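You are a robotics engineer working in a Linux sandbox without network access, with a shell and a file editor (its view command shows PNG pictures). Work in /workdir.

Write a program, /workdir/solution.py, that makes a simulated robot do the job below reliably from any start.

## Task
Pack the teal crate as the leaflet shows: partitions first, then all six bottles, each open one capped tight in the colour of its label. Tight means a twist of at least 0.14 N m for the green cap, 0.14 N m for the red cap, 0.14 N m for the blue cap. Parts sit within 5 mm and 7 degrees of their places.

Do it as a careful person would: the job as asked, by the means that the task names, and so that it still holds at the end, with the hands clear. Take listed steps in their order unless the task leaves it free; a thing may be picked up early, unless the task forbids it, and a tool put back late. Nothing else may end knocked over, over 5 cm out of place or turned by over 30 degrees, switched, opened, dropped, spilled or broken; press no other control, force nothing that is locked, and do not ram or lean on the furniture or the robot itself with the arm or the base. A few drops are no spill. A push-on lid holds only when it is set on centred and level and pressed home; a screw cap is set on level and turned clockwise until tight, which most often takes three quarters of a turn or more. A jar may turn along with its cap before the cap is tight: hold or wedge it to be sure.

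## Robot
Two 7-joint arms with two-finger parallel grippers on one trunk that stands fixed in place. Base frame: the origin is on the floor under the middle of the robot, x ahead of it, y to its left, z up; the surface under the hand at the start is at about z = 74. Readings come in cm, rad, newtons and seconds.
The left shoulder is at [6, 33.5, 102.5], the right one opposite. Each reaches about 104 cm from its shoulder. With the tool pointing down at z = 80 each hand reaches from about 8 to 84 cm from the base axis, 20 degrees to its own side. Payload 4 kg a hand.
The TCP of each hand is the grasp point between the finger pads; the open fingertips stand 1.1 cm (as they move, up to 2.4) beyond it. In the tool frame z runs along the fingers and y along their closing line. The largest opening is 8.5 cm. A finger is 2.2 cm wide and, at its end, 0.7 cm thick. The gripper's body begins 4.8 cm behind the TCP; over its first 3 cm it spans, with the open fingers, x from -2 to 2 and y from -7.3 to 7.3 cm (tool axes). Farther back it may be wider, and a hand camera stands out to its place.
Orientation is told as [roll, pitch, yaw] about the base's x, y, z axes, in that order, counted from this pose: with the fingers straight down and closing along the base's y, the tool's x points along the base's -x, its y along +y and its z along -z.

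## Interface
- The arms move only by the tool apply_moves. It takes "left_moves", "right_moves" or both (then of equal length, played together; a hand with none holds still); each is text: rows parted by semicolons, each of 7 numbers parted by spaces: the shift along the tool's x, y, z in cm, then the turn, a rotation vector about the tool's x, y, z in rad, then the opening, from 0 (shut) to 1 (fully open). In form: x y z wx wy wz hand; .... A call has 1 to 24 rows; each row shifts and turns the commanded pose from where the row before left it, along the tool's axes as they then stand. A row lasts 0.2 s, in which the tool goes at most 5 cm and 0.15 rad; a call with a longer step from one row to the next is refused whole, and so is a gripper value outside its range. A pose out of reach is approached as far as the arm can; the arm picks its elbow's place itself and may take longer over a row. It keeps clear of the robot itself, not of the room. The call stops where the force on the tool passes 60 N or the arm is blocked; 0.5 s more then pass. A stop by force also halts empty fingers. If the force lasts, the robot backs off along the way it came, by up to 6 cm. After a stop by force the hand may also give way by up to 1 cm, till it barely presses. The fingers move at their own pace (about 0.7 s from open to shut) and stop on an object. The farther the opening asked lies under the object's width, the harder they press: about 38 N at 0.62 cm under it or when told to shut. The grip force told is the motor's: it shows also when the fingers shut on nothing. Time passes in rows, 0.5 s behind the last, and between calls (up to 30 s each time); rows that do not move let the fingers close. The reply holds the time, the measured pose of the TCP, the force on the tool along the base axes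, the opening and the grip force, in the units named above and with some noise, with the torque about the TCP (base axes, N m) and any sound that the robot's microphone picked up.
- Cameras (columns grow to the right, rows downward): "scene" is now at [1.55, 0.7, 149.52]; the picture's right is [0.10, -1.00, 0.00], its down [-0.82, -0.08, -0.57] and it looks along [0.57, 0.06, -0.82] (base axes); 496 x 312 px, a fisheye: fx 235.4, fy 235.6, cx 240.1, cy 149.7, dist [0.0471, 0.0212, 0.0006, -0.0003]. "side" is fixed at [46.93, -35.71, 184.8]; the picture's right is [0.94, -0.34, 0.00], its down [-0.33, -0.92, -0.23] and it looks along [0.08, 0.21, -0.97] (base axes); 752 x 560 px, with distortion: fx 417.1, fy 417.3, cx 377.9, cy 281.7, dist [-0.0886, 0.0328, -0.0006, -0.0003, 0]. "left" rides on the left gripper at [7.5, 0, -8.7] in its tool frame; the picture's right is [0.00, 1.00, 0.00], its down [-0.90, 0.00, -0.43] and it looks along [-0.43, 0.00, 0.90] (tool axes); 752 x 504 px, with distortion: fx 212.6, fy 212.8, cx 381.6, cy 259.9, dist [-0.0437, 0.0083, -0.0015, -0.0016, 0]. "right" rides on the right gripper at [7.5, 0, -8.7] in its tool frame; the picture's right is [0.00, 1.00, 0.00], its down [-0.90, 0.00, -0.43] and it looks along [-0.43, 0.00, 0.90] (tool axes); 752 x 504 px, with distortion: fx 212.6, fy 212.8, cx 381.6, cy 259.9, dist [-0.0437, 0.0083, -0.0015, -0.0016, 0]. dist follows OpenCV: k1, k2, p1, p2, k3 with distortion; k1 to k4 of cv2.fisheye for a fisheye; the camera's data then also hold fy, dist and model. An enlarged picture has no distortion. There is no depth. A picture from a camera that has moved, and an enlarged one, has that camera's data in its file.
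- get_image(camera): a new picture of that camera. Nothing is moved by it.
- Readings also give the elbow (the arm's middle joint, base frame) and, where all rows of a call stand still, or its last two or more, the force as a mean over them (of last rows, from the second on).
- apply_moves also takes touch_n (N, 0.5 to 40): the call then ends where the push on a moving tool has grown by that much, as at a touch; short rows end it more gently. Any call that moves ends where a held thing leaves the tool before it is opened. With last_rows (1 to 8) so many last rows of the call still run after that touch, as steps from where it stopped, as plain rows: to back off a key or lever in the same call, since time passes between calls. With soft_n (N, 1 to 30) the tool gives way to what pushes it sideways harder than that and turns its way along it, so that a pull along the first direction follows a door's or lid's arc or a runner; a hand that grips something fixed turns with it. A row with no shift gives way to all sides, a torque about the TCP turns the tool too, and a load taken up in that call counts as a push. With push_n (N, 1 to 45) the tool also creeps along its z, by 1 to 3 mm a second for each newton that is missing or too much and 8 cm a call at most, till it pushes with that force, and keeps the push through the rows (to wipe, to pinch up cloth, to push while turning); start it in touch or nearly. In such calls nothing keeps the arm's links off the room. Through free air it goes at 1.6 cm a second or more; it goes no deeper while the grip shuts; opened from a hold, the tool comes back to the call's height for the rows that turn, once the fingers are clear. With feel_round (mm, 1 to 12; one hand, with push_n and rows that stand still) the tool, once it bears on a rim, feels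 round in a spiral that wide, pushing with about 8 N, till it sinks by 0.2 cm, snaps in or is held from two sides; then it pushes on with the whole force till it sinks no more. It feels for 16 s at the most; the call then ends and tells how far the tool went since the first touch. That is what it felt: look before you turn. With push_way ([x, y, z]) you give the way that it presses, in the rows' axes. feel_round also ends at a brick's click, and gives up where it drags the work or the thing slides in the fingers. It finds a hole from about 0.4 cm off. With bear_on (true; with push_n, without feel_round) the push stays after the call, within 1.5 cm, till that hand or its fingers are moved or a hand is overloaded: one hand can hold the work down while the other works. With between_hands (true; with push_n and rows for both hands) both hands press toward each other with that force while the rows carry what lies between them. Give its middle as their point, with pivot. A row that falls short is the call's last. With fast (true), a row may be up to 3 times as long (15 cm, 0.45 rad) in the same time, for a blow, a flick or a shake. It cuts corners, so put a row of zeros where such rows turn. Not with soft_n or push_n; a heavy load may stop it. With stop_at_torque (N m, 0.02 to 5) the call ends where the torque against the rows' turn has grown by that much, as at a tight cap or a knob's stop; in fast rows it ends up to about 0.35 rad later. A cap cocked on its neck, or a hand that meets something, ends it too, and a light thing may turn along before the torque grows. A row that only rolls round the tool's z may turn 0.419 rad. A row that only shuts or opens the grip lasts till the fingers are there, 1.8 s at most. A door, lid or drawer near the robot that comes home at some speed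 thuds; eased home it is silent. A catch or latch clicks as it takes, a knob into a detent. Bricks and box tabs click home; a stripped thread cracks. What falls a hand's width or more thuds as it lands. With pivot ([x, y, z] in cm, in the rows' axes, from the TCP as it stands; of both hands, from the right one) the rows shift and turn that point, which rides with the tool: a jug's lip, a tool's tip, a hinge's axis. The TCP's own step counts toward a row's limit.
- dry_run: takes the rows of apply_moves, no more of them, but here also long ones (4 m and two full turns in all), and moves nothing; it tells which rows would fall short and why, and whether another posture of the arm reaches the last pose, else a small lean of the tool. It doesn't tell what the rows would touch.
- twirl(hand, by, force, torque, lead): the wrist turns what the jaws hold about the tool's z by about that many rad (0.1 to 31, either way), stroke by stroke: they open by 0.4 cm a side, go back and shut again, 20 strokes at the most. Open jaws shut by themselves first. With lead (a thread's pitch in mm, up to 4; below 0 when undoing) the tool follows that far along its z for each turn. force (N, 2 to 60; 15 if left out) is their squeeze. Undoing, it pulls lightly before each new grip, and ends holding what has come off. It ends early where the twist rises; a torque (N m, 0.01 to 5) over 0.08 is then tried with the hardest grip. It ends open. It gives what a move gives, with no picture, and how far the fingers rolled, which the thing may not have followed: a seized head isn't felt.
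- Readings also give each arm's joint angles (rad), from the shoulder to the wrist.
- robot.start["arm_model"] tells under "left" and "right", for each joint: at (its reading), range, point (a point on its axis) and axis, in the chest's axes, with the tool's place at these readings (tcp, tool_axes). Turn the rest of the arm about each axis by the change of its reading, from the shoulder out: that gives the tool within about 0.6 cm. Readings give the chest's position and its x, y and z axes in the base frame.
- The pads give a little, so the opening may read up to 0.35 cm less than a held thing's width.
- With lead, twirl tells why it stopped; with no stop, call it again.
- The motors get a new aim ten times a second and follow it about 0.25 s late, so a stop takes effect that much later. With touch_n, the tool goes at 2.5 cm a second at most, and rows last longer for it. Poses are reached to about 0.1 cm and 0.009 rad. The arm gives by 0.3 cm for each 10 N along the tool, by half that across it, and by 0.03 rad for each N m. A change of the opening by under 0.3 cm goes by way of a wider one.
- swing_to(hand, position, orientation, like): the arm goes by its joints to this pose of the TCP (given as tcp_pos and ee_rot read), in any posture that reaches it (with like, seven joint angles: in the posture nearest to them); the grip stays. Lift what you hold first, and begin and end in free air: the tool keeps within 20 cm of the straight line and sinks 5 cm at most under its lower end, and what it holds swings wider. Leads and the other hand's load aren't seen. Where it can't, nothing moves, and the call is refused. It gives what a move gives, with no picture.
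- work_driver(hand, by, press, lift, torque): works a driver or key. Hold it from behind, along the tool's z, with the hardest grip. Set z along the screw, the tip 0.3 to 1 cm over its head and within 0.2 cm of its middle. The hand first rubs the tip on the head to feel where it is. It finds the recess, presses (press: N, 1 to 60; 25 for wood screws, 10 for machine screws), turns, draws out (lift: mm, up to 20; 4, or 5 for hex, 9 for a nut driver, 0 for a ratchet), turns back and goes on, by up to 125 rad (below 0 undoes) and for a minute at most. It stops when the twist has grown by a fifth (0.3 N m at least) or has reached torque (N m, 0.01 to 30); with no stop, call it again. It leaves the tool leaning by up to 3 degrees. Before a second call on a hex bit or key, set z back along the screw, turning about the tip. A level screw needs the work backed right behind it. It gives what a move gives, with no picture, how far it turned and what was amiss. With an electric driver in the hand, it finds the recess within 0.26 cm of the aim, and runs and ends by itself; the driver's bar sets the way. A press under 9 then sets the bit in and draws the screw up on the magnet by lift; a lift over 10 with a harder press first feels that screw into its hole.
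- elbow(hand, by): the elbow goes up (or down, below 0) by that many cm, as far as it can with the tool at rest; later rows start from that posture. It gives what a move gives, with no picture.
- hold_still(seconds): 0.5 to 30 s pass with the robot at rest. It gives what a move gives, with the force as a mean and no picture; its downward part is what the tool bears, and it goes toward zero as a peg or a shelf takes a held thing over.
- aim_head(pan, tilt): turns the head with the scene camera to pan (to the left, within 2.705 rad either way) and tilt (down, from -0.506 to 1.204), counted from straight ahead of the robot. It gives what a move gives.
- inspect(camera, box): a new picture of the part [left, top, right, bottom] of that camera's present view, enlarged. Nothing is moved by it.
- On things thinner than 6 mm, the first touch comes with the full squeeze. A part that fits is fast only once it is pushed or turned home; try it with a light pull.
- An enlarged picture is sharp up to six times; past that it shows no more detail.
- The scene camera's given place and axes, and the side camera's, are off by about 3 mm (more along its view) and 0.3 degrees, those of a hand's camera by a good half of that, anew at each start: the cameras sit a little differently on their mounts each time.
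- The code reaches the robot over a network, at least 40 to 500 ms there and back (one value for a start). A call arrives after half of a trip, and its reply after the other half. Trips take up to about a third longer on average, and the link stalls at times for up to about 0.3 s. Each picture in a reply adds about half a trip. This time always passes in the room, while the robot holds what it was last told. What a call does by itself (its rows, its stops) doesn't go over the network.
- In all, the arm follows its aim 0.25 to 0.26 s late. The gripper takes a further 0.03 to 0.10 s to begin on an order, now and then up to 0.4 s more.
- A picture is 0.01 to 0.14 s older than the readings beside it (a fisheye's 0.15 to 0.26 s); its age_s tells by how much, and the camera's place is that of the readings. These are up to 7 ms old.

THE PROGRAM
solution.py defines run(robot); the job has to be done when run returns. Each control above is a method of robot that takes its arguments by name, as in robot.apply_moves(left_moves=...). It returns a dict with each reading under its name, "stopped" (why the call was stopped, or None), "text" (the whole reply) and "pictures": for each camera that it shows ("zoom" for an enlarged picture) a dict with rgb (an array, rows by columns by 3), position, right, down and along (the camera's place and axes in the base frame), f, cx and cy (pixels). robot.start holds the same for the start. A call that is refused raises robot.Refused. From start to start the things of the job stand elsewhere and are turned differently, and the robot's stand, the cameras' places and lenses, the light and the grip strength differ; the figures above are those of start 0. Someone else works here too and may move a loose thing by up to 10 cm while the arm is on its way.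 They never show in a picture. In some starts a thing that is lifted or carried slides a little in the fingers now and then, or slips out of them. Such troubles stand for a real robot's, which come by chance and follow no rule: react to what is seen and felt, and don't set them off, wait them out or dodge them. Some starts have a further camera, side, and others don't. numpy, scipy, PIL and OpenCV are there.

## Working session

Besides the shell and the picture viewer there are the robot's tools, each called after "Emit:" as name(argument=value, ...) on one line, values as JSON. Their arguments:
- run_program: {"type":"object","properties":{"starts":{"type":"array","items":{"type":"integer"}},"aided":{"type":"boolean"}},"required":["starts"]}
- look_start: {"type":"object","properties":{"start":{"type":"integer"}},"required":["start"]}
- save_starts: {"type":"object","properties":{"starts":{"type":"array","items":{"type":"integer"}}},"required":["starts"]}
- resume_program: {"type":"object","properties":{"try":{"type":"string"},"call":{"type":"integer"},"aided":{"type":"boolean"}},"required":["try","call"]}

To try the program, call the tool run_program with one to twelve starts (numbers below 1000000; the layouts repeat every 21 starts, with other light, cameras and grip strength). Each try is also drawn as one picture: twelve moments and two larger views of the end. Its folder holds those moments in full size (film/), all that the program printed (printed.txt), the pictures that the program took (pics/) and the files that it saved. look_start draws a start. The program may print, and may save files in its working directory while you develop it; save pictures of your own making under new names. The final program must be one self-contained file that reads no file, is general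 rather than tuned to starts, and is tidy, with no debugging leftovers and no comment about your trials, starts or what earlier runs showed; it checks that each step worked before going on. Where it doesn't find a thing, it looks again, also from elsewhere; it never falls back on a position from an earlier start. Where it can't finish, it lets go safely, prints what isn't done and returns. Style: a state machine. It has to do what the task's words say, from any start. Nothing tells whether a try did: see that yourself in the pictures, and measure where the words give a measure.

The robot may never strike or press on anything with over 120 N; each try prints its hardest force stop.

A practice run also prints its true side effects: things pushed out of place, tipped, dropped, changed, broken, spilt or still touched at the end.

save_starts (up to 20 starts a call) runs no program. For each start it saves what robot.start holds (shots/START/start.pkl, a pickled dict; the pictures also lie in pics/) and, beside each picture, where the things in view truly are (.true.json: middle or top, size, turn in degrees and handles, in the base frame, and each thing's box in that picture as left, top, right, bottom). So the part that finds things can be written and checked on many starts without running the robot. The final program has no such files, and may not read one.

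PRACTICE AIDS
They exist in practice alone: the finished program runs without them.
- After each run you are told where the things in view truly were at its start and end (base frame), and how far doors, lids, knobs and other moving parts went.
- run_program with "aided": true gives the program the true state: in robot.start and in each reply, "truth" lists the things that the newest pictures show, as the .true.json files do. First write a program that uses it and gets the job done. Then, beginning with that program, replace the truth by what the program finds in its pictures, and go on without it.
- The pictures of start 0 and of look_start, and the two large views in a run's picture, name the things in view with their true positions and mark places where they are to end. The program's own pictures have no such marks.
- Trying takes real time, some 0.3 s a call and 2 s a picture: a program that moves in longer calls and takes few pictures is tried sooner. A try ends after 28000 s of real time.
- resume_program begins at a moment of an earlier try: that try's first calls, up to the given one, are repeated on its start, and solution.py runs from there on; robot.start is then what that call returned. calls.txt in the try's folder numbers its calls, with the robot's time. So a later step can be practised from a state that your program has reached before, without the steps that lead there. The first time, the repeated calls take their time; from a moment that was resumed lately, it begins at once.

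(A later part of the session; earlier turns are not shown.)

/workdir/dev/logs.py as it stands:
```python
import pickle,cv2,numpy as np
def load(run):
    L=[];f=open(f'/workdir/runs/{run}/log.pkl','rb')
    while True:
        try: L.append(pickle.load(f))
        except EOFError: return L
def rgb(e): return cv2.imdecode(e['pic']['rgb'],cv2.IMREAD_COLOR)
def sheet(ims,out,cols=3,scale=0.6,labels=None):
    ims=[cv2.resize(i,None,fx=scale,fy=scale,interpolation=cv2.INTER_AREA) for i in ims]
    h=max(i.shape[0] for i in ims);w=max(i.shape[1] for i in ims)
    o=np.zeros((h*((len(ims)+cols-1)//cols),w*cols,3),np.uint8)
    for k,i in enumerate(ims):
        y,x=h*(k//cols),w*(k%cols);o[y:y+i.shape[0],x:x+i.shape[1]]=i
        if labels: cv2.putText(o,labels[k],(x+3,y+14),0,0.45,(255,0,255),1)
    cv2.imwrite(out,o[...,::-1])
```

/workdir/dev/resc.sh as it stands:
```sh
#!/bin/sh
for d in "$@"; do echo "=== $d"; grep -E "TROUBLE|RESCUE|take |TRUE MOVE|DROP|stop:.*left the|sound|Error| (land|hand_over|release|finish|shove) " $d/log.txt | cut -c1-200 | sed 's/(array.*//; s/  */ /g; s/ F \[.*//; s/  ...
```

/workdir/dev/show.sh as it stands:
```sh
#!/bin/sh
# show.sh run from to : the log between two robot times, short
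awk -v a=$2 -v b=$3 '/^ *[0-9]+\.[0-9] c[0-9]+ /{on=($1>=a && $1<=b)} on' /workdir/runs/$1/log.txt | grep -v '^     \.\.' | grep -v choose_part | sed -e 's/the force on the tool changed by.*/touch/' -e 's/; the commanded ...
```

```bash
cd /workdir && sh dev/resc.sh runs/030_start197 runs/030_start198 runs/030_start212 runs/030_start213 runs/030_start214 | cut -c1-150
```

```text
=== runs/030_start197
 DROP long partition at [74. 14.99 82.81] carry
 TROUBLE dropped on purpose
 263.7 c90 shove [long partition]
 RESCUE-SHOVE [76.29 19.52 75.12] tilt 108 left cost 20.4 top True by [1.85 2.36]
 347.5 c112 shove [long partition]
 RESCUE-SHOVE [76.46 19.94 75.18] tilt 109 left cost 21.1 top True by [1.83 2.38]
 436.9 c134 shove [long partition]
 RESCUE-SHOVE [76.52 20.32 75.2 ] tilt 110 left cost 21.1 top True by [1.78 2.41]
 523.1 c156 shove [long partition]
 RESCUE-SHOVE [76.66 20.58 75.23] tilt 110 left cost 23.1 top True by [1.72 2.46]
 592.7 c178 shove [long partition]
 RESCUE-SHOVE [76.59 20.85 75.25] tilt 111 left cost 24.2 top True by [ 2.49 -1.67]
 686.0 c200 shove [long partition]
 RESCUE-SHOVE [76.53 20.86 75.28] tilt 111 left cost 27.0 top True by [1.67 2.49]
 758.5 c222 shove [long partition]
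 RESCUE-SHOVE [76.61 21.12 75.3 ] tilt 111 left cost 22.7 top True by [ 2.55 -1.59]
 842.7 c244 shove [long partition]
 RESCUE-SHOVE [76.56 21.17 75.29] tilt 112 left cost 25.3 top True by [ 2.55 -1.59]
 934.2 c266 shove [long partition]
 RESCUE-SHOVE [76.56 21.21 75.29] tilt 112 left cost 25.6 top True by [ 2.54 -1.59]
 974.7 c273 finish [long partition]
=== runs/030_start198
 DROP long partition at [70.55 18.07 83.1 ] carry
 TROUBLE dropped on purpose
 291.2 c111 release [long partition]
 DROP first short partition at [69.75 16.37 83.12] carry
 TROUBLE dropped on purpose
 TROUBLE the fingers of the left hand shut to 0.0 cm
 TROUBLE the first short partition is not where it was
 TROUBLE the fingers of the left hand shut to 0.01 cm
 641.1 c256 shove [first short partition]
 RESCUE-SHOVE [71.17 17.16 75.53] tilt 117 left cost 17.8 top True by [-3.17 -8.43]
 TROUBLE the first short partition is not where it was
 790.2 c294 shove [first short partition]
 RESCUE-SHOVE [69.85 15. 75.61] tilt 119 left cost 16.8 top True by [-3.3 -8.37]
 875.4 c316 shove [first short partition]
 RESCUE-SHOVE [69.31 13.71 75.41] tilt 115 left cost 16.8 top True by [-1.22 -2.74]
 TROUBLE the first short partition is not where it was
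 950.4 c332 finish [first short partition]
=== runs/030_start212
 DROP long partition at [71.36 11.2 83.09] carry
 TROUBLE dropped on purpose
 RESCUE [71.24 14.04 76.15] tilt 90 cost 16.4 pick left w5.85 lean 0 at [2.7 1.65 3. ] land right at [-2.7 0. 6.03] 
 TROUBLE the fingers met something on the way down
 RESCUE [71.28 14.07 76.15] tilt 90 cost 16.1 pick left w5.85 lean 0 at [-2.7 -1.65 3. ] land right at [2.7 0. 6.03] 
 TROUBLE the fingers met something on the way down
 TROUBLE the long partition is not where it was
 RESCUE [71.26 14.03 76.15] tilt 90 cost 16.8 pick left w5.85 lean 0 at [2.7 1.65 3. ] land right at [-2.7 0. 6.03] 
 TROUBLE the fingers met something on the way down
 RESCUE [71.32 14.04 76.15] tilt 90 cost 17.1 pick left w5.85 lean 0 at [ 2.7 -1.65 3. ] land right at [-2.7 0. 6.03] 
 TROUBLE the fingers met something on the way down
 TROUBLE the long partition is not where it was
 RESCUE [71.27 14.04 76.15] tilt 90 cost 15.5 pick left w5.85 lean 0 at [2.7 1.65 3. ] land right at [-2.7 0. 6.03] 
 TROUBLE the fingers met something on the way down
 RESCUE [71.28 14.06 76.15] tilt 90 cost 18.1 pick left w5.85 lean 0 at [2.7 1.65 3. ] land right at [-2.7 0. 6.03] 
 TROUBLE the fingers met something on the way down
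 RESCUE [71.28 14.06 76.15] tilt 90 cost 16.7 pick left w5.85 lean 0 at [-2.7 -1.65 3. ] land right at [2.7 0. 6.03] 
 TROUBLE the fingers met something on the way down
 942.3 c311 finish [long partition]
=== runs/030_start213
 DROP long partition at [72.07 13.47 83.02] carry
 TROUBLE dropped on purpose
 267.5 c107 release [long partition]
 DROP first short partition at [68.83 9.24 83.07] carry
 TROUBLE dropped on purpose
 RESCUE [69.25 14.58 78.71] tilt 21 cost 11.4 pick left w0.3 lean 62 at [4.12 0. 5.22] land right at [-2.7 0. 6.03] 
 take left w 0.72 for 0.3
 TROUBLE the fingers of the left hand shut to 0.72 cm
 RESCUE [69.22 14.8 78.86] tilt 12 cost 5.4 pick left w0.3 lean 19 at [3.12 0. 5.98] land left at [3.12 0. 5.98] None
 take left w 0.6 for 0.3
 TROUBLE the fingers of the left hand shut to 0.6 cm
 569.6 c228 shove [first short partition]
 RESCUE-SHOVE [69.45 14.68 80.68] tilt 164 left cost 50.3 top False by [-0.1 -4.5]
 RESCUE [68.91 10.96 78.87] tilt 12 cost 7.8 pick left w0.3 lean 32 at [2.78 0. 5.82] land left at [2.78 0. 5.82] None
 take left w 0.65 for 0.3
 TROUBLE the fingers of the left hand shut to 0.65 cm
 RESCUE [68.67 10.96 78.83] tilt 12 cost 6.6 pick left w0.3 lean 32 at [1.88 0. 5.82] land left at [1.88 0. 5.82] None
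 take left w 0.61 for 0.3
 TROUBLE the fingers of the left hand shut to 0.61 cm
 843.4 c318 shove [first short partition]
 RESCUE-SHOVE [68.72 11.01 80.87] tilt 163 None
 TROUBLE no hand can take it
 RESCUE [68.34 10.97 78.86] tilt 12 cost 5.2 pick left w0.3 lean 19 at [-3.12 0. 5.98] land left at [-3.12 0. 5.98] None
 take left w 0.6 for 0.3
 TROUBLE the fingers of the left hand shut to 0.6 cm
 1034.5 c374 shove [first short partition]
 RESCUE-SHOVE [68.48 11.4 80.87] tilt 164 None
 TROUBLE no hand can take it
 RESCUE [68.12 10.97 78.88] tilt 11 cost 5.1 pick left w0.3 lean 19 at [-3.12 0. 5.98] land left at [-3.12 0. 5.98] None
 take left w 0.6 for 0.3
 TROUBLE the fingers of the left hand shut to 0.6 cm
 1161.7 c408 finish [first short partition]
=== runs/030_start214
 DROP long partition at [75.26 30.6 83.06] carry
 TROUBLE dropped on purpose
 263.5 c105 release [long partition]
 DROP first short partition at [63.52 21.02 82.86] carry
 TROUBLE dropped on purpose
 TROUBLE the first short partition is not where it was
 458.9 c187 shove [first short partition]
 RESCUE-SHOVE [65.83 21.08 75.4 ] tilt 114 left cost 15.0 top True by [ 0.51 -2.96]
 554.6 c209 shove [first short partition]
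 RESCUE-SHOVE [66.36 20.65 75.44] tilt 115 left cost 16.4 top True by [ 0.67 -2.93]
 633.9 c231 shove [first short partition]
 RESCUE-SHOVE [66.77 20.17 75.46] tilt 115 left cost 16.7 top True by [-0.79 -9.45]
 TROUBLE the fingers of the left hand shut to 0.02 cm
 780.1 c277 shove [first short partition]
 RESCUE-SHOVE [66.88 19.92 75.49] tilt 116 left cost 15.3 top True by [-2.2 -3.63]
 862.3 c299 shove [first short partition]
 RESCUE-SHOVE [66.84 19.9 75.47] tilt 115 left cost 16.5 top True by [-5.13 -4.33]
 948.9 c321 shove [first short partition]
 RESCUE-SHOVE [66.83 19.91 75.47] tilt 115 left cost 16.4 top True by [-6.54 1.5 ]
 994.0 c328 finish [first short partition]
```

```bash
cd /workdir && cat dev/sheet.py dev/tags.py; python dev/tags.py 030_start197 030_start198 030_start212 030_start213 030_start214 | cut -c1-900; sh dev/show.sh 030_start197 255 440; sh dev/show.sh 030_start214 450 640
```

```text
"""sheet.py out cols run:i,j,k ..."""
import sys;sys.path.insert(0,'/workdir/dev')
import logs,cv2,numpy as np
ims=[];lab=[]
for a in sys.argv[3:]:
    run,ix=a.split(':');L=logs.load(run)
    for i in map(int,ix.split(',')):
        im=logs.rgb(L[i]);s=min(380/im.shape[1],280/im.shape[0]);ims.append(cv2.resize(im,None,fx=s,fy=s,interpolation=cv2.INTER_AREA));lab.append(f"{run[9:]} {i} {L[i]['tag']}")
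logs.sheet(ims,sys.argv[1],int(sys.argv[2]),1.0,lab)
import sys;sys.path.insert(0,'/workdir/dev')
import logs,itertools
for run in sys.argv[1:]:
    L=logs.load(run);print(run,' '.join(f"{k}:{g[0][0]}-{g[-1][0]}" for k,g in ((k,list(g)) for k,g in itertools.groupby(enumerate(L),key=lambda x:x[1]['tag']))))
030_start197 survey:0-3 calibrate:4-14 choose_side:15-18 find_partitions:19-20 approach:21-23 grasp:24-24 carry:25-26 recover:27-30 find_partitions:31-32 find_fallen:33-39 find_partitions:40-41 find_fallen:42-48 find_partitions:49-50 find_fallen:51-57 find_partitions:58-59 find_fallen:60-66 find_partitions:67-68 find_fallen:69-75 find_partitions:76-77 find_fallen:78-84 find_partitions:85-86 find_fallen:87-93 find_partitions:94-95 find_fallen:96-102 find_partitions:103-104 find_fallen:105-111
030_start198 survey:0-3 calibrate:4-14 choose_side:15-18 find_partitions:19-20 approach:21-23 grasp:24-24 carry:25-26 recover:27-30 find_partitions:31-32 approach:33-35 grasp:36-36 carry:37-38 line_up:39-42 release:43-44 approach:45-47 grasp:48-48 carry:49-50 recover:51-54 find_partitions:55-56 approach:57-59 grasp:60-60 recover:61-64 find_partitions:65-66 approach:67-69 grasp:70-70 recover:71-74 find_partitions:75-76 approach:77-80 recover:81-84 find_partitions:85-86 approach:87-89 grasp:90-90 recover:91-94 find_partitions:95-96 find_fallen:97-103 find_partitions:104-105 approach:106-109 recover:110-113 find_partitions:114-115 find_fallen:116-122 find_partitions:123-124 find_fallen:125-131 find_partitions:132-133 approach:134-137
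030_start212 survey:0-3 calibrate:4-14 choose_side:15-18 find_partitions:19-20 approach:21-23 grasp:24-24 carry:25-26 recover:27-30 find_partitions:31-32 find_fallen:33-39 approach:40-41 grasp:42-42 recover:43-46 find_partitions:47-48 find_fallen:49-55 approach:56-57 grasp:58-58 recover:59-62 find_partitions:63-64 approach:65-68 recover:69-72 find_partitions:73-74 find_fallen:75-81 approach:82-83 grasp:84-84 recover:85-88 find_partitions:89-90 find_fallen:91-97 approach:98-99 grasp:100-100 recover:101-104 find_partitions:105-106 approach:107-110 recover:111-114 find_partitions:115-116 find_fallen:117-123 approach:124-125 grasp:126-126 recover:127-130 find_partitions:131-132 find_fallen:133-139 approach:140-141 grasp:142-142 recover:143-146 find_partitions:147-148 find_fallen:149-155 approach:156-157 grasp:158-158
030_start213 survey:0-3 calibrate:4-14 choose_side:15-18 find_partitions:19-20 approach:21-23 grasp:24-24 carry:25-26 recover:27-30 find_partitions:31-32 approach:33-35 grasp:36-36 carry:37-38 line_up:39-42 release:43-44 approach:45-47 grasp:48-48 carry:49-50 recover:51-54 find_partitions:55-56 find_fallen:57-63 approach:64-65 grasp:66-66 recover:67-70 find_partitions:71-72 find_fallen:73-79 approach:80-81 grasp:82-83 recover:84-87 find_partitions:88-89 find_fallen:90-96 find_partitions:97-98 find_fallen:99-105 approach:106-107 grasp:108-108 recover:109-112 find_partitions:113-114 find_fallen:115-121 approach:122-123 grasp:124-124 recover:125-128 find_partitions:129-130 find_fallen:131-137 recover:138-141 find_partitions:142-143 find_fallen:144-150 approach:151-152 grasp:153-153 recover:154-157 find_partitions:158-159 find_fallen:160-166 recover:167-170 find_partitions:171-172 find_falle
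030_start214 survey:0-3 calibrate:4-14 choose_side:15-18 find_partitions:19-20 approach:21-23 grasp:24-24 carry:25-26 recover:27-30 find_partitions:31-32 approach:33-35 grasp:36-36 carry:37-38 line_up:39-42 release:43-44 approach:45-47 grasp:48-48 carry:49-50 recover:51-54 find_partitions:55-56 approach:57-60 recover:61-64 find_partitions:65-66 approach:67-70 recover:71-74 find_partitions:75-76 find_fallen:77-83 find_partitions:84-85 find_fallen:86-92 find_partitions:93-94 find_fallen:95-101 find_partitions:102-103 approach:104-106 grasp:107-107 recover:108-111 find_partitions:112-113 find_fallen:114-120 find_partitions:121-122 find_fallen:123-129 find_partitions:130-131 find_fallen:132-138
 263.7 c90 approach [long partition] real 426
 263.7 c90 shove [long partition] real 426
 RESCUE-SHOVE [76.29 19.52 75.12] tilt 108 left cost 20.4 top True by [1.85 2.36]
 stop: 93 stopped in row 18 (left hand): touch
 move stopped off [-0.01 -0.04 0.99 0. 0. -0. ] F [0.1 0.5 1. ] T [-0.02 -0.03 0.02] w 0.0
 move done off [ 0.03 -0.13 -0.13 -0. -0. -0. ] F [-0.3 -2.8 3.1] T [-0.05 0.04 -0.01] w 0.0
 305.8 c97 find_partitions [long partition] real 481
 see#40 partition holder: ok 0.57=0.80*0.71 n125 [74.94 32.64 74. -2.11] t0 err [0.04 0.04 0. ] yaw 0.1
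 see#41 long partition: NO 0.03=0.18*0.18 n192 [77.75 30.57 74.6 -2.11] t0 err [ 1.35 10.67 2.4 ] yaw 7.0 TILT 110
 315.3 c101 find_fallen [long partition] real 500
 see#45 long partition: NO 0.34=0.86*0.40 n81 [64.2 30.47 86.43 -2.5 ] t46 err [-13.13 12.51 13.32] yaw -15.1 TILT 110
 see#48 long partition: ok 0.75=0.97*0.77 n357 [74.22 21.67 76.12 0.91] t109 err [ 0.06 0.04 -0.07] yaw 0.4 TILT 110
 347.5 c112 approach [long partition] real 560
 347.5 c112 shove [long partition] real 560
 RESCUE-SHOVE [76.46 19.94 75.18] tilt 109 left cost 21.1 top True by [1.83 2.38]
 stop: 115 stopped in row 19 (left hand): touch
 move stopped off [ 0.15 -0.04 0.9 0. 0. -0. ] F [-0.7 0. 0.7] T [0. 0.01 0.01] w 0.01
 move done off [ 0.03 -0.14 -0.07 -0. -0.01 -0. ] F [-0.6 -1.9 3.8] T [-0.06 0.04 0.01] w 0.01
 387.5 c119 find_partitions [long partition] real 604
 see#49 partition holder: ok 0.67=0.90*0.74 n141 [74.95 32.6 74. -2.11] t0 err [ 0.05 -0. 0. ] yaw -0.0
 see#50 long partition: NO 0.13=0.65*0.20 n168 [74.55 23.14 74.6 -2.17] t0 err [-1.95 2.84 2.4 ] yaw 1.5 TILT 111
 400.9 c123 find_fallen [long partition] real 622
 see#54 long partition: NO 0.32=0.86*0.37 n76 [65. 31.34 86.19 -2.48] t46 err [-12.46 12.98 13.07] yaw -16.0 TILT 111
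 see#57 long partition: ok 0.74=0.97*0.76 n359 [78.79 18.64 74.12 0.93] t70 err [ 0.02 0.02 -0.06] yaw -0.4 TILT 111
 436.9 c134 approach [long partition] real 683
 436.9 c134 shove [long partition] real 683
 RESCUE-SHOVE [76.52 20.32 75.2 ] tilt 110 left cost 21.1 top True by [1.78 2.41]
 stop: 137 stopped in row 19 (left hand): touch
 move stopped off [ 0.05 0.03 0.98 0. -0. -0. ] F [ 0. 0.2 -0.2] T [ 0.02 -0.01 -0.01] w 0.02
 move done off [-0.03 -0.16 -0.12 -0. -0. -0. ] F [-1.2 -3.5 4.3] T [-0.05 -0.02 0.01] w 0.02
 458.9 c187 approach [first short partition] real 798
 458.9 c187 shove [first short partition] real 798
 RESCUE-SHOVE [65.83 21.08 75.4 ] tilt 114 left cost 15.0 top True by [ 0.51 -2.96]
 stop: 190 stopped in row 19 (left hand): touch
 move stopped off [-0.01 -0.01 0.97 -0. 0. -0. ] F [-0.8 -0.2 1.6] T [-0.01 0.01 -0.02] w 0.02
 move done off [ 0.08 0.07 -0.15 0.01 -0. 0. ] F [-1. 2.1 4.1] T [-0.01 0. 0.01] w 0.02
 510.8 c194 find_partitions [first short partition] real 899
 see#84 partition holder: ok 0.65=0.96*0.68 n146 [71.76 29.97 74. -1.38] t0 err [-0.04 -0.03 0. ] yaw -0.1
 see#85 first short partition: NO 0.24=0.87*0.28 n192 [69.28 22.12 74.6 -1.37] t0 err [2.88 1.42 2.2 ] yaw -1.5 TILT 114
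 522.7 c198 find_fallen [first short partition] real 916
 see#89 first short partition: ok 0.68=0.97*0.70 n65 [68.88 21.38 76.76 1.79] t116 err [-0.14 0.08 0.04] yaw -0.5 TILT 114
 see#92 first short partition: ok 0.73=0.98*0.74 n379 [63.7 20.06 74.14 -1.35] t65 err [-0.04 -0.05 -0. ] yaw -0.2 TILT 114
 554.6 c209 approach [first short partition] real 989
 554.6 c209 shove [first short partition] real 989
 RESCUE-SHOVE [66.36 20.65 75.44] tilt 115 left cost 16.4 top True by [ 0.67 -2.93]
 stop: 212 stopped in row 17 (left hand): touch
 move stopped off [0.07 0.04 1.09 0. 0. 0. ] F [-0.7 -0.6 0.5] T [-0.02 0.03 -0.02] w 0.01
 move done off [ 0. -0.03 -0.16 0. -0. 0. ] F [-1.8 1.9 3.6] T [ 0.04 -0.02 0.01] w 0.01
 594.8 c216 find_partitions [first short partition] real 1064
 see#93 partition holder: ok 0.55=0.87*0.63 n150 [71.92 29.8 74. -1.36] t0 err [0.02 0. 0. ] yaw 0.1
 see#94 first short partition: NO 0.26=0.87*0.30 n188 [70.06 22.2 74.6 -1.35] t0 err [3.26 2. 2.2 ] yaw -1.5 TILT 115
 603.0 c220 find_fallen [first short partition] real 1075
 see#98 first short partition: ok 0.68=0.97*0.70 n63 [64.03 19.63 74.28 1.82] t64 err [-0.14 0.08 0.18] yaw 0.4 TILT 115
 see#101 first short partition: ok 0.72=0.98*0.73 n378 [69.41 20.8 76.64 -1.33] t115 err [-0.03 -0.03 -0.03] yaw -0.3 TILT 115
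 633.9 c231 approach [first short partition] real 1123
 633.9 c231 shove [first short partition] real 1123
 RESCUE-SHOVE [66.77 20.17 75.46] tilt 115 left cost 16.7 top True by [-0.79 -9.45]
 stop: 234 stopped in row 18 (left hand): touch
 move stopped off [-0.03 -0.01 0.89 0. -0. 0. ] F [-0.2 0.4 1.3] T [ 0.02 0.02 -0.02] w 0.0
 move done off [ 0.05 0.06 -1.14 0. 0. 0. ] F [0.4 2.7 4.9] T [ 0.07 -0.01 -0.05] w 0.0
```

```bash
cd /workdir && python dev/sheet.py tmp/a.png 4 030_start197:37,38,39,110 030_start198:56,101,102,103 030_start212:32,37,38,42 030_start213:56,61,62,63 030_start214:56,81,82,83
```

```text
(no output)
```

View /workdir/tmp/a.png

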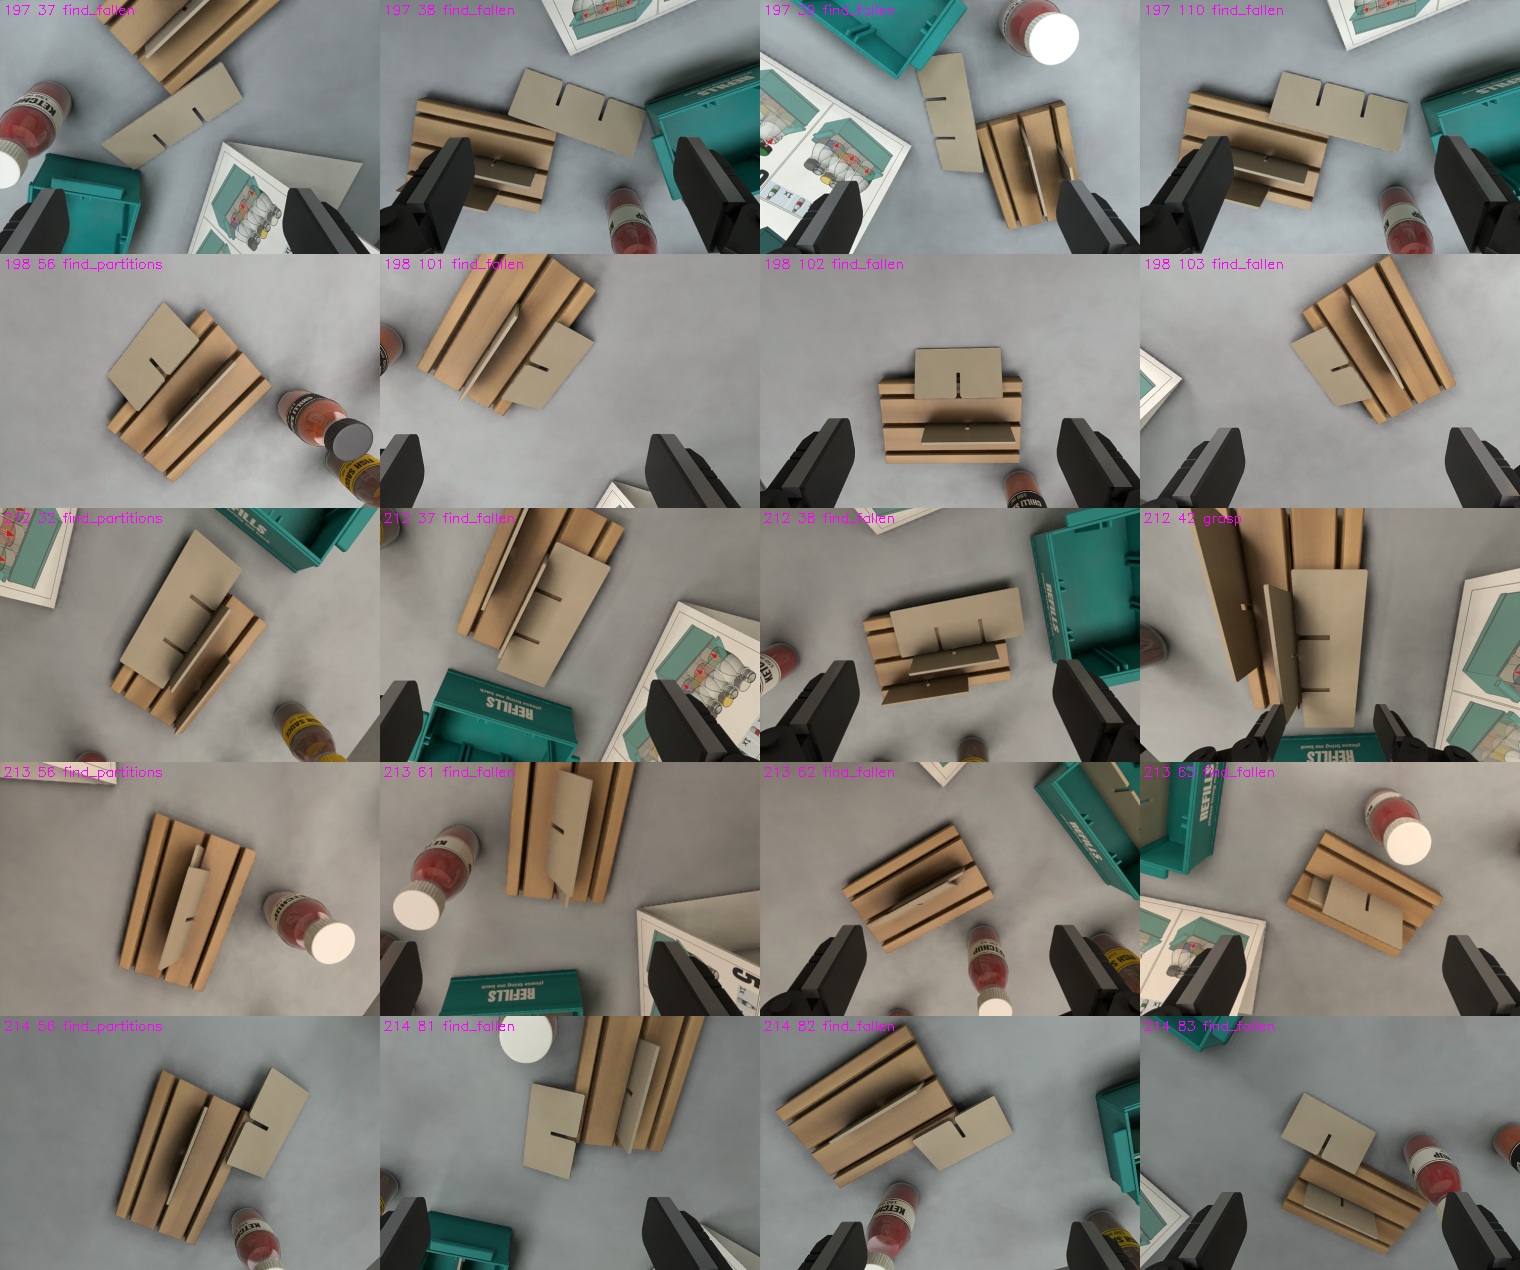

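```bash
cd /workdir && sh dev/show.sh 030_start212 100 400 | grep -vE "bottle|cap:|leaflet" | head -50; for r in 198 212 214 216 217; do echo == $r; grep -A3 "find_partitions \[" runs/030_start$r/log.txt | grep -E "(short|long) partition: ok" | sed 's/  */ /g' | cut -c1-150; done
```

```text
 127.1 c37 choose_side [crate] real 164
 see#18 crate: ok 0.70=0.82*0.86 n284 [67.97 -1.97 74. 2.96] t0 err [0.07 0.03 0. ] yaw -0.6
 see#18 partition holder: ok 0.53=0.89*0.59 n125 [68.98 17.88 74. -1.82] t0 err [0.08 0.08 0. ] yaw -0.1 (old)
 127.1 c41 find_partitions [long partition] real 207
 see#19 partition holder: ok 0.80=0.97*0.82 n156 [68.87 17.78 74. -1.82] t0 err [-0.03 -0.02 0. ] yaw -0.0
 see#20 long partition: ok 0.55=0.94*0.58 n192 [72.59 16.86 74.6 -1.81] t0 err [-0.01 -0.04 0. ] yaw 0.0
 see#20 first short partition: ok 0.75=0.97*0.77 n192 [65.69 20.63 74.6 -1.81] t0 err [-0.01 -0.07 0. ] yaw 0.1
 see#20 second short partition: ok 0.64=0.98*0.66 n192 [68.41 15.84 74.6 -1.81] t0 err [ 0.01 -0.06 0. ] yaw 0.1
 159.9 c45 approach [long partition] real 242
 see#23 partition holder: ok 0.52=0.90*0.58 n133 [68.96 17.87 74. -1.81] t0 err [0.06 0.07 0. ] yaw 0.1
 see#23 long partition: ok 0.64=0.93*0.69 n96 [72.6 16.91 74.6 -1.81] t0 err [0. 0.01 0. ] yaw 0.1
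 165.8 c49 grasp [long partition] real 262
 see#24 partition holder: ok 0.33=0.77*0.43 n120 [68.95 17.79 74. -1.8 ] t0 err [ 0.05 -0.01 0. ] yaw 0.8
 see#24 long partition: ok 0.54=0.90*0.60 n96 [72.59 16.84 74.6 -1.81] t0 err [-0.01 -0.06 0. ] yaw 0.3
 move done off [-0.02 0.04 -0.02 -0. 0. -0. ] F [-0.1 0.3 0.1] T [-0.04 -0.01 -0.01] w 2.66
 180.8 c56 lift [long partition] real 275
 184.7 c58 carry [long partition] real 281
 DROP long partition at [71.36 11.2 83.09] carry
 TROUBLE dropped on purpose
 192.7 c62 recover [long partition] real 299
 see#30 crate: ok 0.69=0.82*0.85 n280 [67.97 -1.97 74. -0.19] t0 err [0.07 0.03 0. ] yaw -0.8
 see#30 partition holder: ok 0.28=0.47*0.59 n83 [68.94 17.89 74. -1.84] t0 err [0.04 0.09 0. ] yaw -1.6 (old)
 209.2 c71 find_partitions [long partition] real 350
 see#31 partition holder: ok 0.31=0.57*0.54 n140 [68.95 17.8 74. -1.81] t0 err [ 0.05 -0. 0. ] yaw 0.2
 see#32 long partition: NO 0.09=0.85*0.10 n192 [71.65 14.66 74.6 -1.83] t0 err [0.45 0.56 1.5 ] yaw -1.9 TILT 90
 233.2 c75 find_fallen [long partition] real 373
 see#36 long partition: ok 0.43=0.66*0.65 n57 [68.33 14.89 76.55 1.31] t92 err [0.03 0. 0.35] yaw -2.2 TILT 90
 see#39 long partition: ok 0.69=0.87*0.79 n292 [74.16 13.36 76.19 -1.8 ] t91 err [ 0.04 -0.06 0.06] yaw -0.0 TILT 90
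 268.2 c86 approach [long partition] real 438
 RESCUE [71.24 14.04 76.15] tilt 90 cost 16.4 pick left w5.85 lean 0 at [2.7 1.65 3. ] land right at [-2.7 0. 6.03] (array([ 63.07, 0.08, 114.86, -0.62, -0.14, 0.11]), ar
 287.1 c89 grasp [long partition] real 466
 see#42 long partition: ok 0.66=0.90*0.74 n112 [74.16 13.34 76.17 -1.8 ] t90 err [ 0.04 -0.08 0.07] yaw -0.0 TILT 90
 stop: 93 stopped in row 3 (left hand): touch
 move stopped off [ 0.04 0.02 4.3 -0. -0. 0. ] F [-0.4 0.3 1.2] T [ 0.01 0.03 -0.01] w 7.21
 TROUBLE the fingers met something on the way down
 296.8 c93 recover [long partition] real 477
 see#46 crate: ok 0.70=0.82*0.85 n271 [67.96 -1.98 74. -0.19] t0 err [0.06 0.02 0. ] yaw -0.7
 see#46 partition holder: ok 0.30=0.46*0.66 n80 [68.94 17.89 74. -1.82] t0 err [0.04 0.09 0. ] yaw -0.3 (old)
 307.1 c102 find_partitions [long partition] real 519
 see#47 partition holder: ok 0.27=0.58*0.46 n128 [68.92 17.82 74. -1.81] t0 err [0.02 0.02 0. ] yaw 0.3
 see#48 long partition: NO 0.09=0.84*0.11 n192 [72.38 15.04 74.6 -1.81] t0 err [1.18 0.94 1.5 ] yaw -0.6 TILT 90
 329.5 c106 find_fallen [long partition] real 544
 see#52 long partition: ok 0.44=0.66*0.66 n56 [68.27 14.85 76.43 1.32] t90 err [-0.03 -0. 0.33] yaw -1.5 TILT 90
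 see#55 long partition: ok 0.67=0.87*0.77 n293 [74.2 13.39 76.12 1.34] t91 err [ 0.08 -0.03 -0.01] yaw -0.1 TILT 90
 362.1 c117 approach [long partition] real 598
 RESCUE [71.28 14.07 76.15] tilt 90 cost 16.1 pick left w5.85 lean 0 at [-2.7 -1.65 3. ] land right at [2.7 0. 6.03] (array([ 64.78, 0.94, 114.58, -0.57, -0.72, 5.63]), a
 380.4 c120 grasp [long partition] real 622
 see#58 long partition: ok 0.68=0.93*0.74 n113 [74.18 13.36 76.21 1.34] t90 err [ 0.06 -0.06 0.11] yaw -0.1 TILT 90
 stop: 124 stopped in row 3 (left hand): touch
 move stopped off [-0. 0.05 4.32 -0. 0. -0. ] F [0. 0. 1.4] T [0. 0.01 0.03] w 7.22
== 198
 see#20 long partition: ok 0.56=0.95*0.59 n192 [69.06 19.01 74.6 -1.92] t0 err [-0.04 -0.09 0. ] yaw -0.2
 see#20 first short partition: ok 0.75=0.97*0.77 n192 [62.6 23.51 74.6 -1.92] t0 err [0. 0.01 0. ] yaw -0.3
 see#32 long partition: ok 0.82=0.94*0.86 n192 [69.28 19.59 74.6 -1.93] t0 err [-0.02 -0.01 0. ] yaw -0.6
 see#56 first short partition: ok 0.32=0.80*0.40 n183 [68.73 18.12 74.6 -1.93] t0 err [-2.37 0.92 2. ] yaw -0.5 TILT 119
 see#66 first short partition: ok 0.31=0.81*0.39 n192 [69.13 18.51 74.6 -1.93] t0 err [-1.97 1.31 2. ] yaw -0.4 TILT 119
 see#76 first short partition: ok 0.33=0.81*0.40 n192 [68.12 18.08 74.6 -1.93] t0 err [ 3.42 -0.42 0. ] yaw -0.6
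 see#86 first short partition: ok 0.32=0.80*0.40 n182 [68.73 18.13 74.6 -1.93] t0 err [-2.37 0.93 2. ] yaw -0.5 TILT 119
 see#105 first short partition: ok 0.32=0.81*0.40 n192 [66.65 15.12 74.6 -1.95] t0 err [-3.25 0.12 2. ] yaw -0.4 TILT 120
 see#133 first short partition: ok 0.33=0.81*0.41 n192 [65.84 14.78 74.6 -2. ] t0 err [-2.66 1.48 2. ] yaw 0.4 TILT 119
== 212
 see#20 long partition: ok 0.55=0.94*0.58 n192 [72.59 16.86 74.6 -1.81] t0 err [-0.01 -0.04 0. ] yaw 0.0
 see#20 first short partition: ok 0.75=0.97*0.77 n192 [65.69 20.63 74.6 -1.81] t0 err [-0.01 -0.07 0. ] yaw 0.1
 see#64 long partition: ok 0.34=0.83*0.41 n192 [73.08 14.18 74.6 -1.8 ] t0 err [1.88 0.08 1.5 ] yaw -0.2 TILT 90
 see#106 long partition: ok 0.36=0.83*0.43 n180 [72.59 12.15 74.6 -1.8 ] t0 err [ 1.39 -1.95 1.5 ] yaw -0.1 TILT 90
== 214
 see#20 long partition: ok 0.53=0.93*0.58 n192 [75.53 30.72 74.6 -1.4 ] t0 err [0.03 0.02 0. ] yaw -0.2
 see#20 first short partition: ok 0.79=0.96*0.81 n182 [67.68 31.37 74.6 -1.4 ] t0 err [-0.02 -0.03 0. ] yaw -0.2
 see#32 long partition: ok 0.57=0.94*0.61 n192 [75.44 30.76 74.6 -1.4 ] t0 err [ 0.04 -0.04 0. ] yaw -0.1
 see#56 first short partition: ok 0.33=0.89*0.37 n192 [68.9 22.39 74.6 -1.4 ] t0 err [3. 1.29 2.3 ] yaw -0.3 TILT 113
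 see#66 first short partition: ok 0.33=0.89*0.36 n188 [69.27 22.91 74.6 -1.4 ] t0 err [3.37 1.81 2.3 ] yaw -0.1 TILT 113
 see#103 first short partition: ok 0.31=0.80*0.39 n171 [69.43 20.11 74.6 -1.34] t0 err [2.53 0.21 2.2 ] yaw -0.6 TILT 115
== 216
 see#20 long partition: ok 0.49=0.92*0.54 n192 [72.92 20.69 74.6 -1.59] t0 err [ 0.02 -0.01 0. ] yaw 0.1
 see#20 first short partition: ok 0.82=0.97*0.85 n184 [65.35 22.78 74.6 -1.59] t0 err [ 0.05 -0.12 0. ] yaw 0.0
 see#69 first short partition: ok 0.77=0.96*0.80 n174 [64.48 23.09 74.6 -1.62] t0 err [-0.32 -0.11 0. ] yaw 0.1 TILT 6
 see#81 first short partition: ok 0.69=0.97*0.71 n182 [64.83 23.27 74.6 -1.61] t0 err [ 0.23 -0.03 0. ] yaw -0.4 TILT 4
 see#104 second short partition: ok 0.61=0.98*0.63 n184 [68.93 18.87 74.6 -1.63] t0 err [ 0.33 -0.03 0. ] yaw -0.2 TILT 6
== 217
 see#20 long partition: ok 0.55=0.93*0.59 n192 [80.6 29.68 74.6 -1.51] t0 err [ 0. -0.02 0. ] yaw 0.3
 see#20 first short partition: ok 0.65=0.97*0.67 n186 [72.83 31.25 74.6 -1.51] t0 err [-0.07 -0.05 0. ] yaw 0.3
 see#61 first short partition: ok 0.65=0.97*0.67 n178 [72.38 31.29 74.6 -1.51] t0 err [-0.32 -0.01 0. ] yaw 0.4 TILT 6
 see#73 first short partition: ok 0.65=0.98*0.66 n188 [72.36 31.26 74.6 -1.51] t0 err [-0.04 0.16 0. ] yaw -0.3
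 see#95 second short partition: ok 0.77=0.98*0.79 n184 [75.9 27.46 74.6 -1.51] t0 err [-0.3 -0.04 0. ] yaw -0.3 TILT 6
```

```bash
cd /workdir && for d in runs/02[1367]_* runs/030_* runs/019_* runs/020_*; do [ -f $d/log.txt ] && grep -m1 -A4 "find_partitions \[" $d/log.txt | grep -E "(short|long) partition: " | sed 's/.*partition: [a-zA-Z]* //; s/ n.*//'; done | sort | awk 'NR<=14{printf "%s ",$0} END{print NR}'
```

```text
0.43=0.85*0.51 0.45=0.88*0.52 0.46=0.87*0.53 0.46=0.88*0.52 0.46=0.89*0.52 0.46=0.92*0.50 0.46=0.92*0.50 0.46=0.92*0.50 0.46=0.92*0.50 0.46=0.93*0.49 0.46=0.93*0.50 0.47=0.88*0.53 0.47=0.91*0.51 0.47=0.91*0.52 198
```

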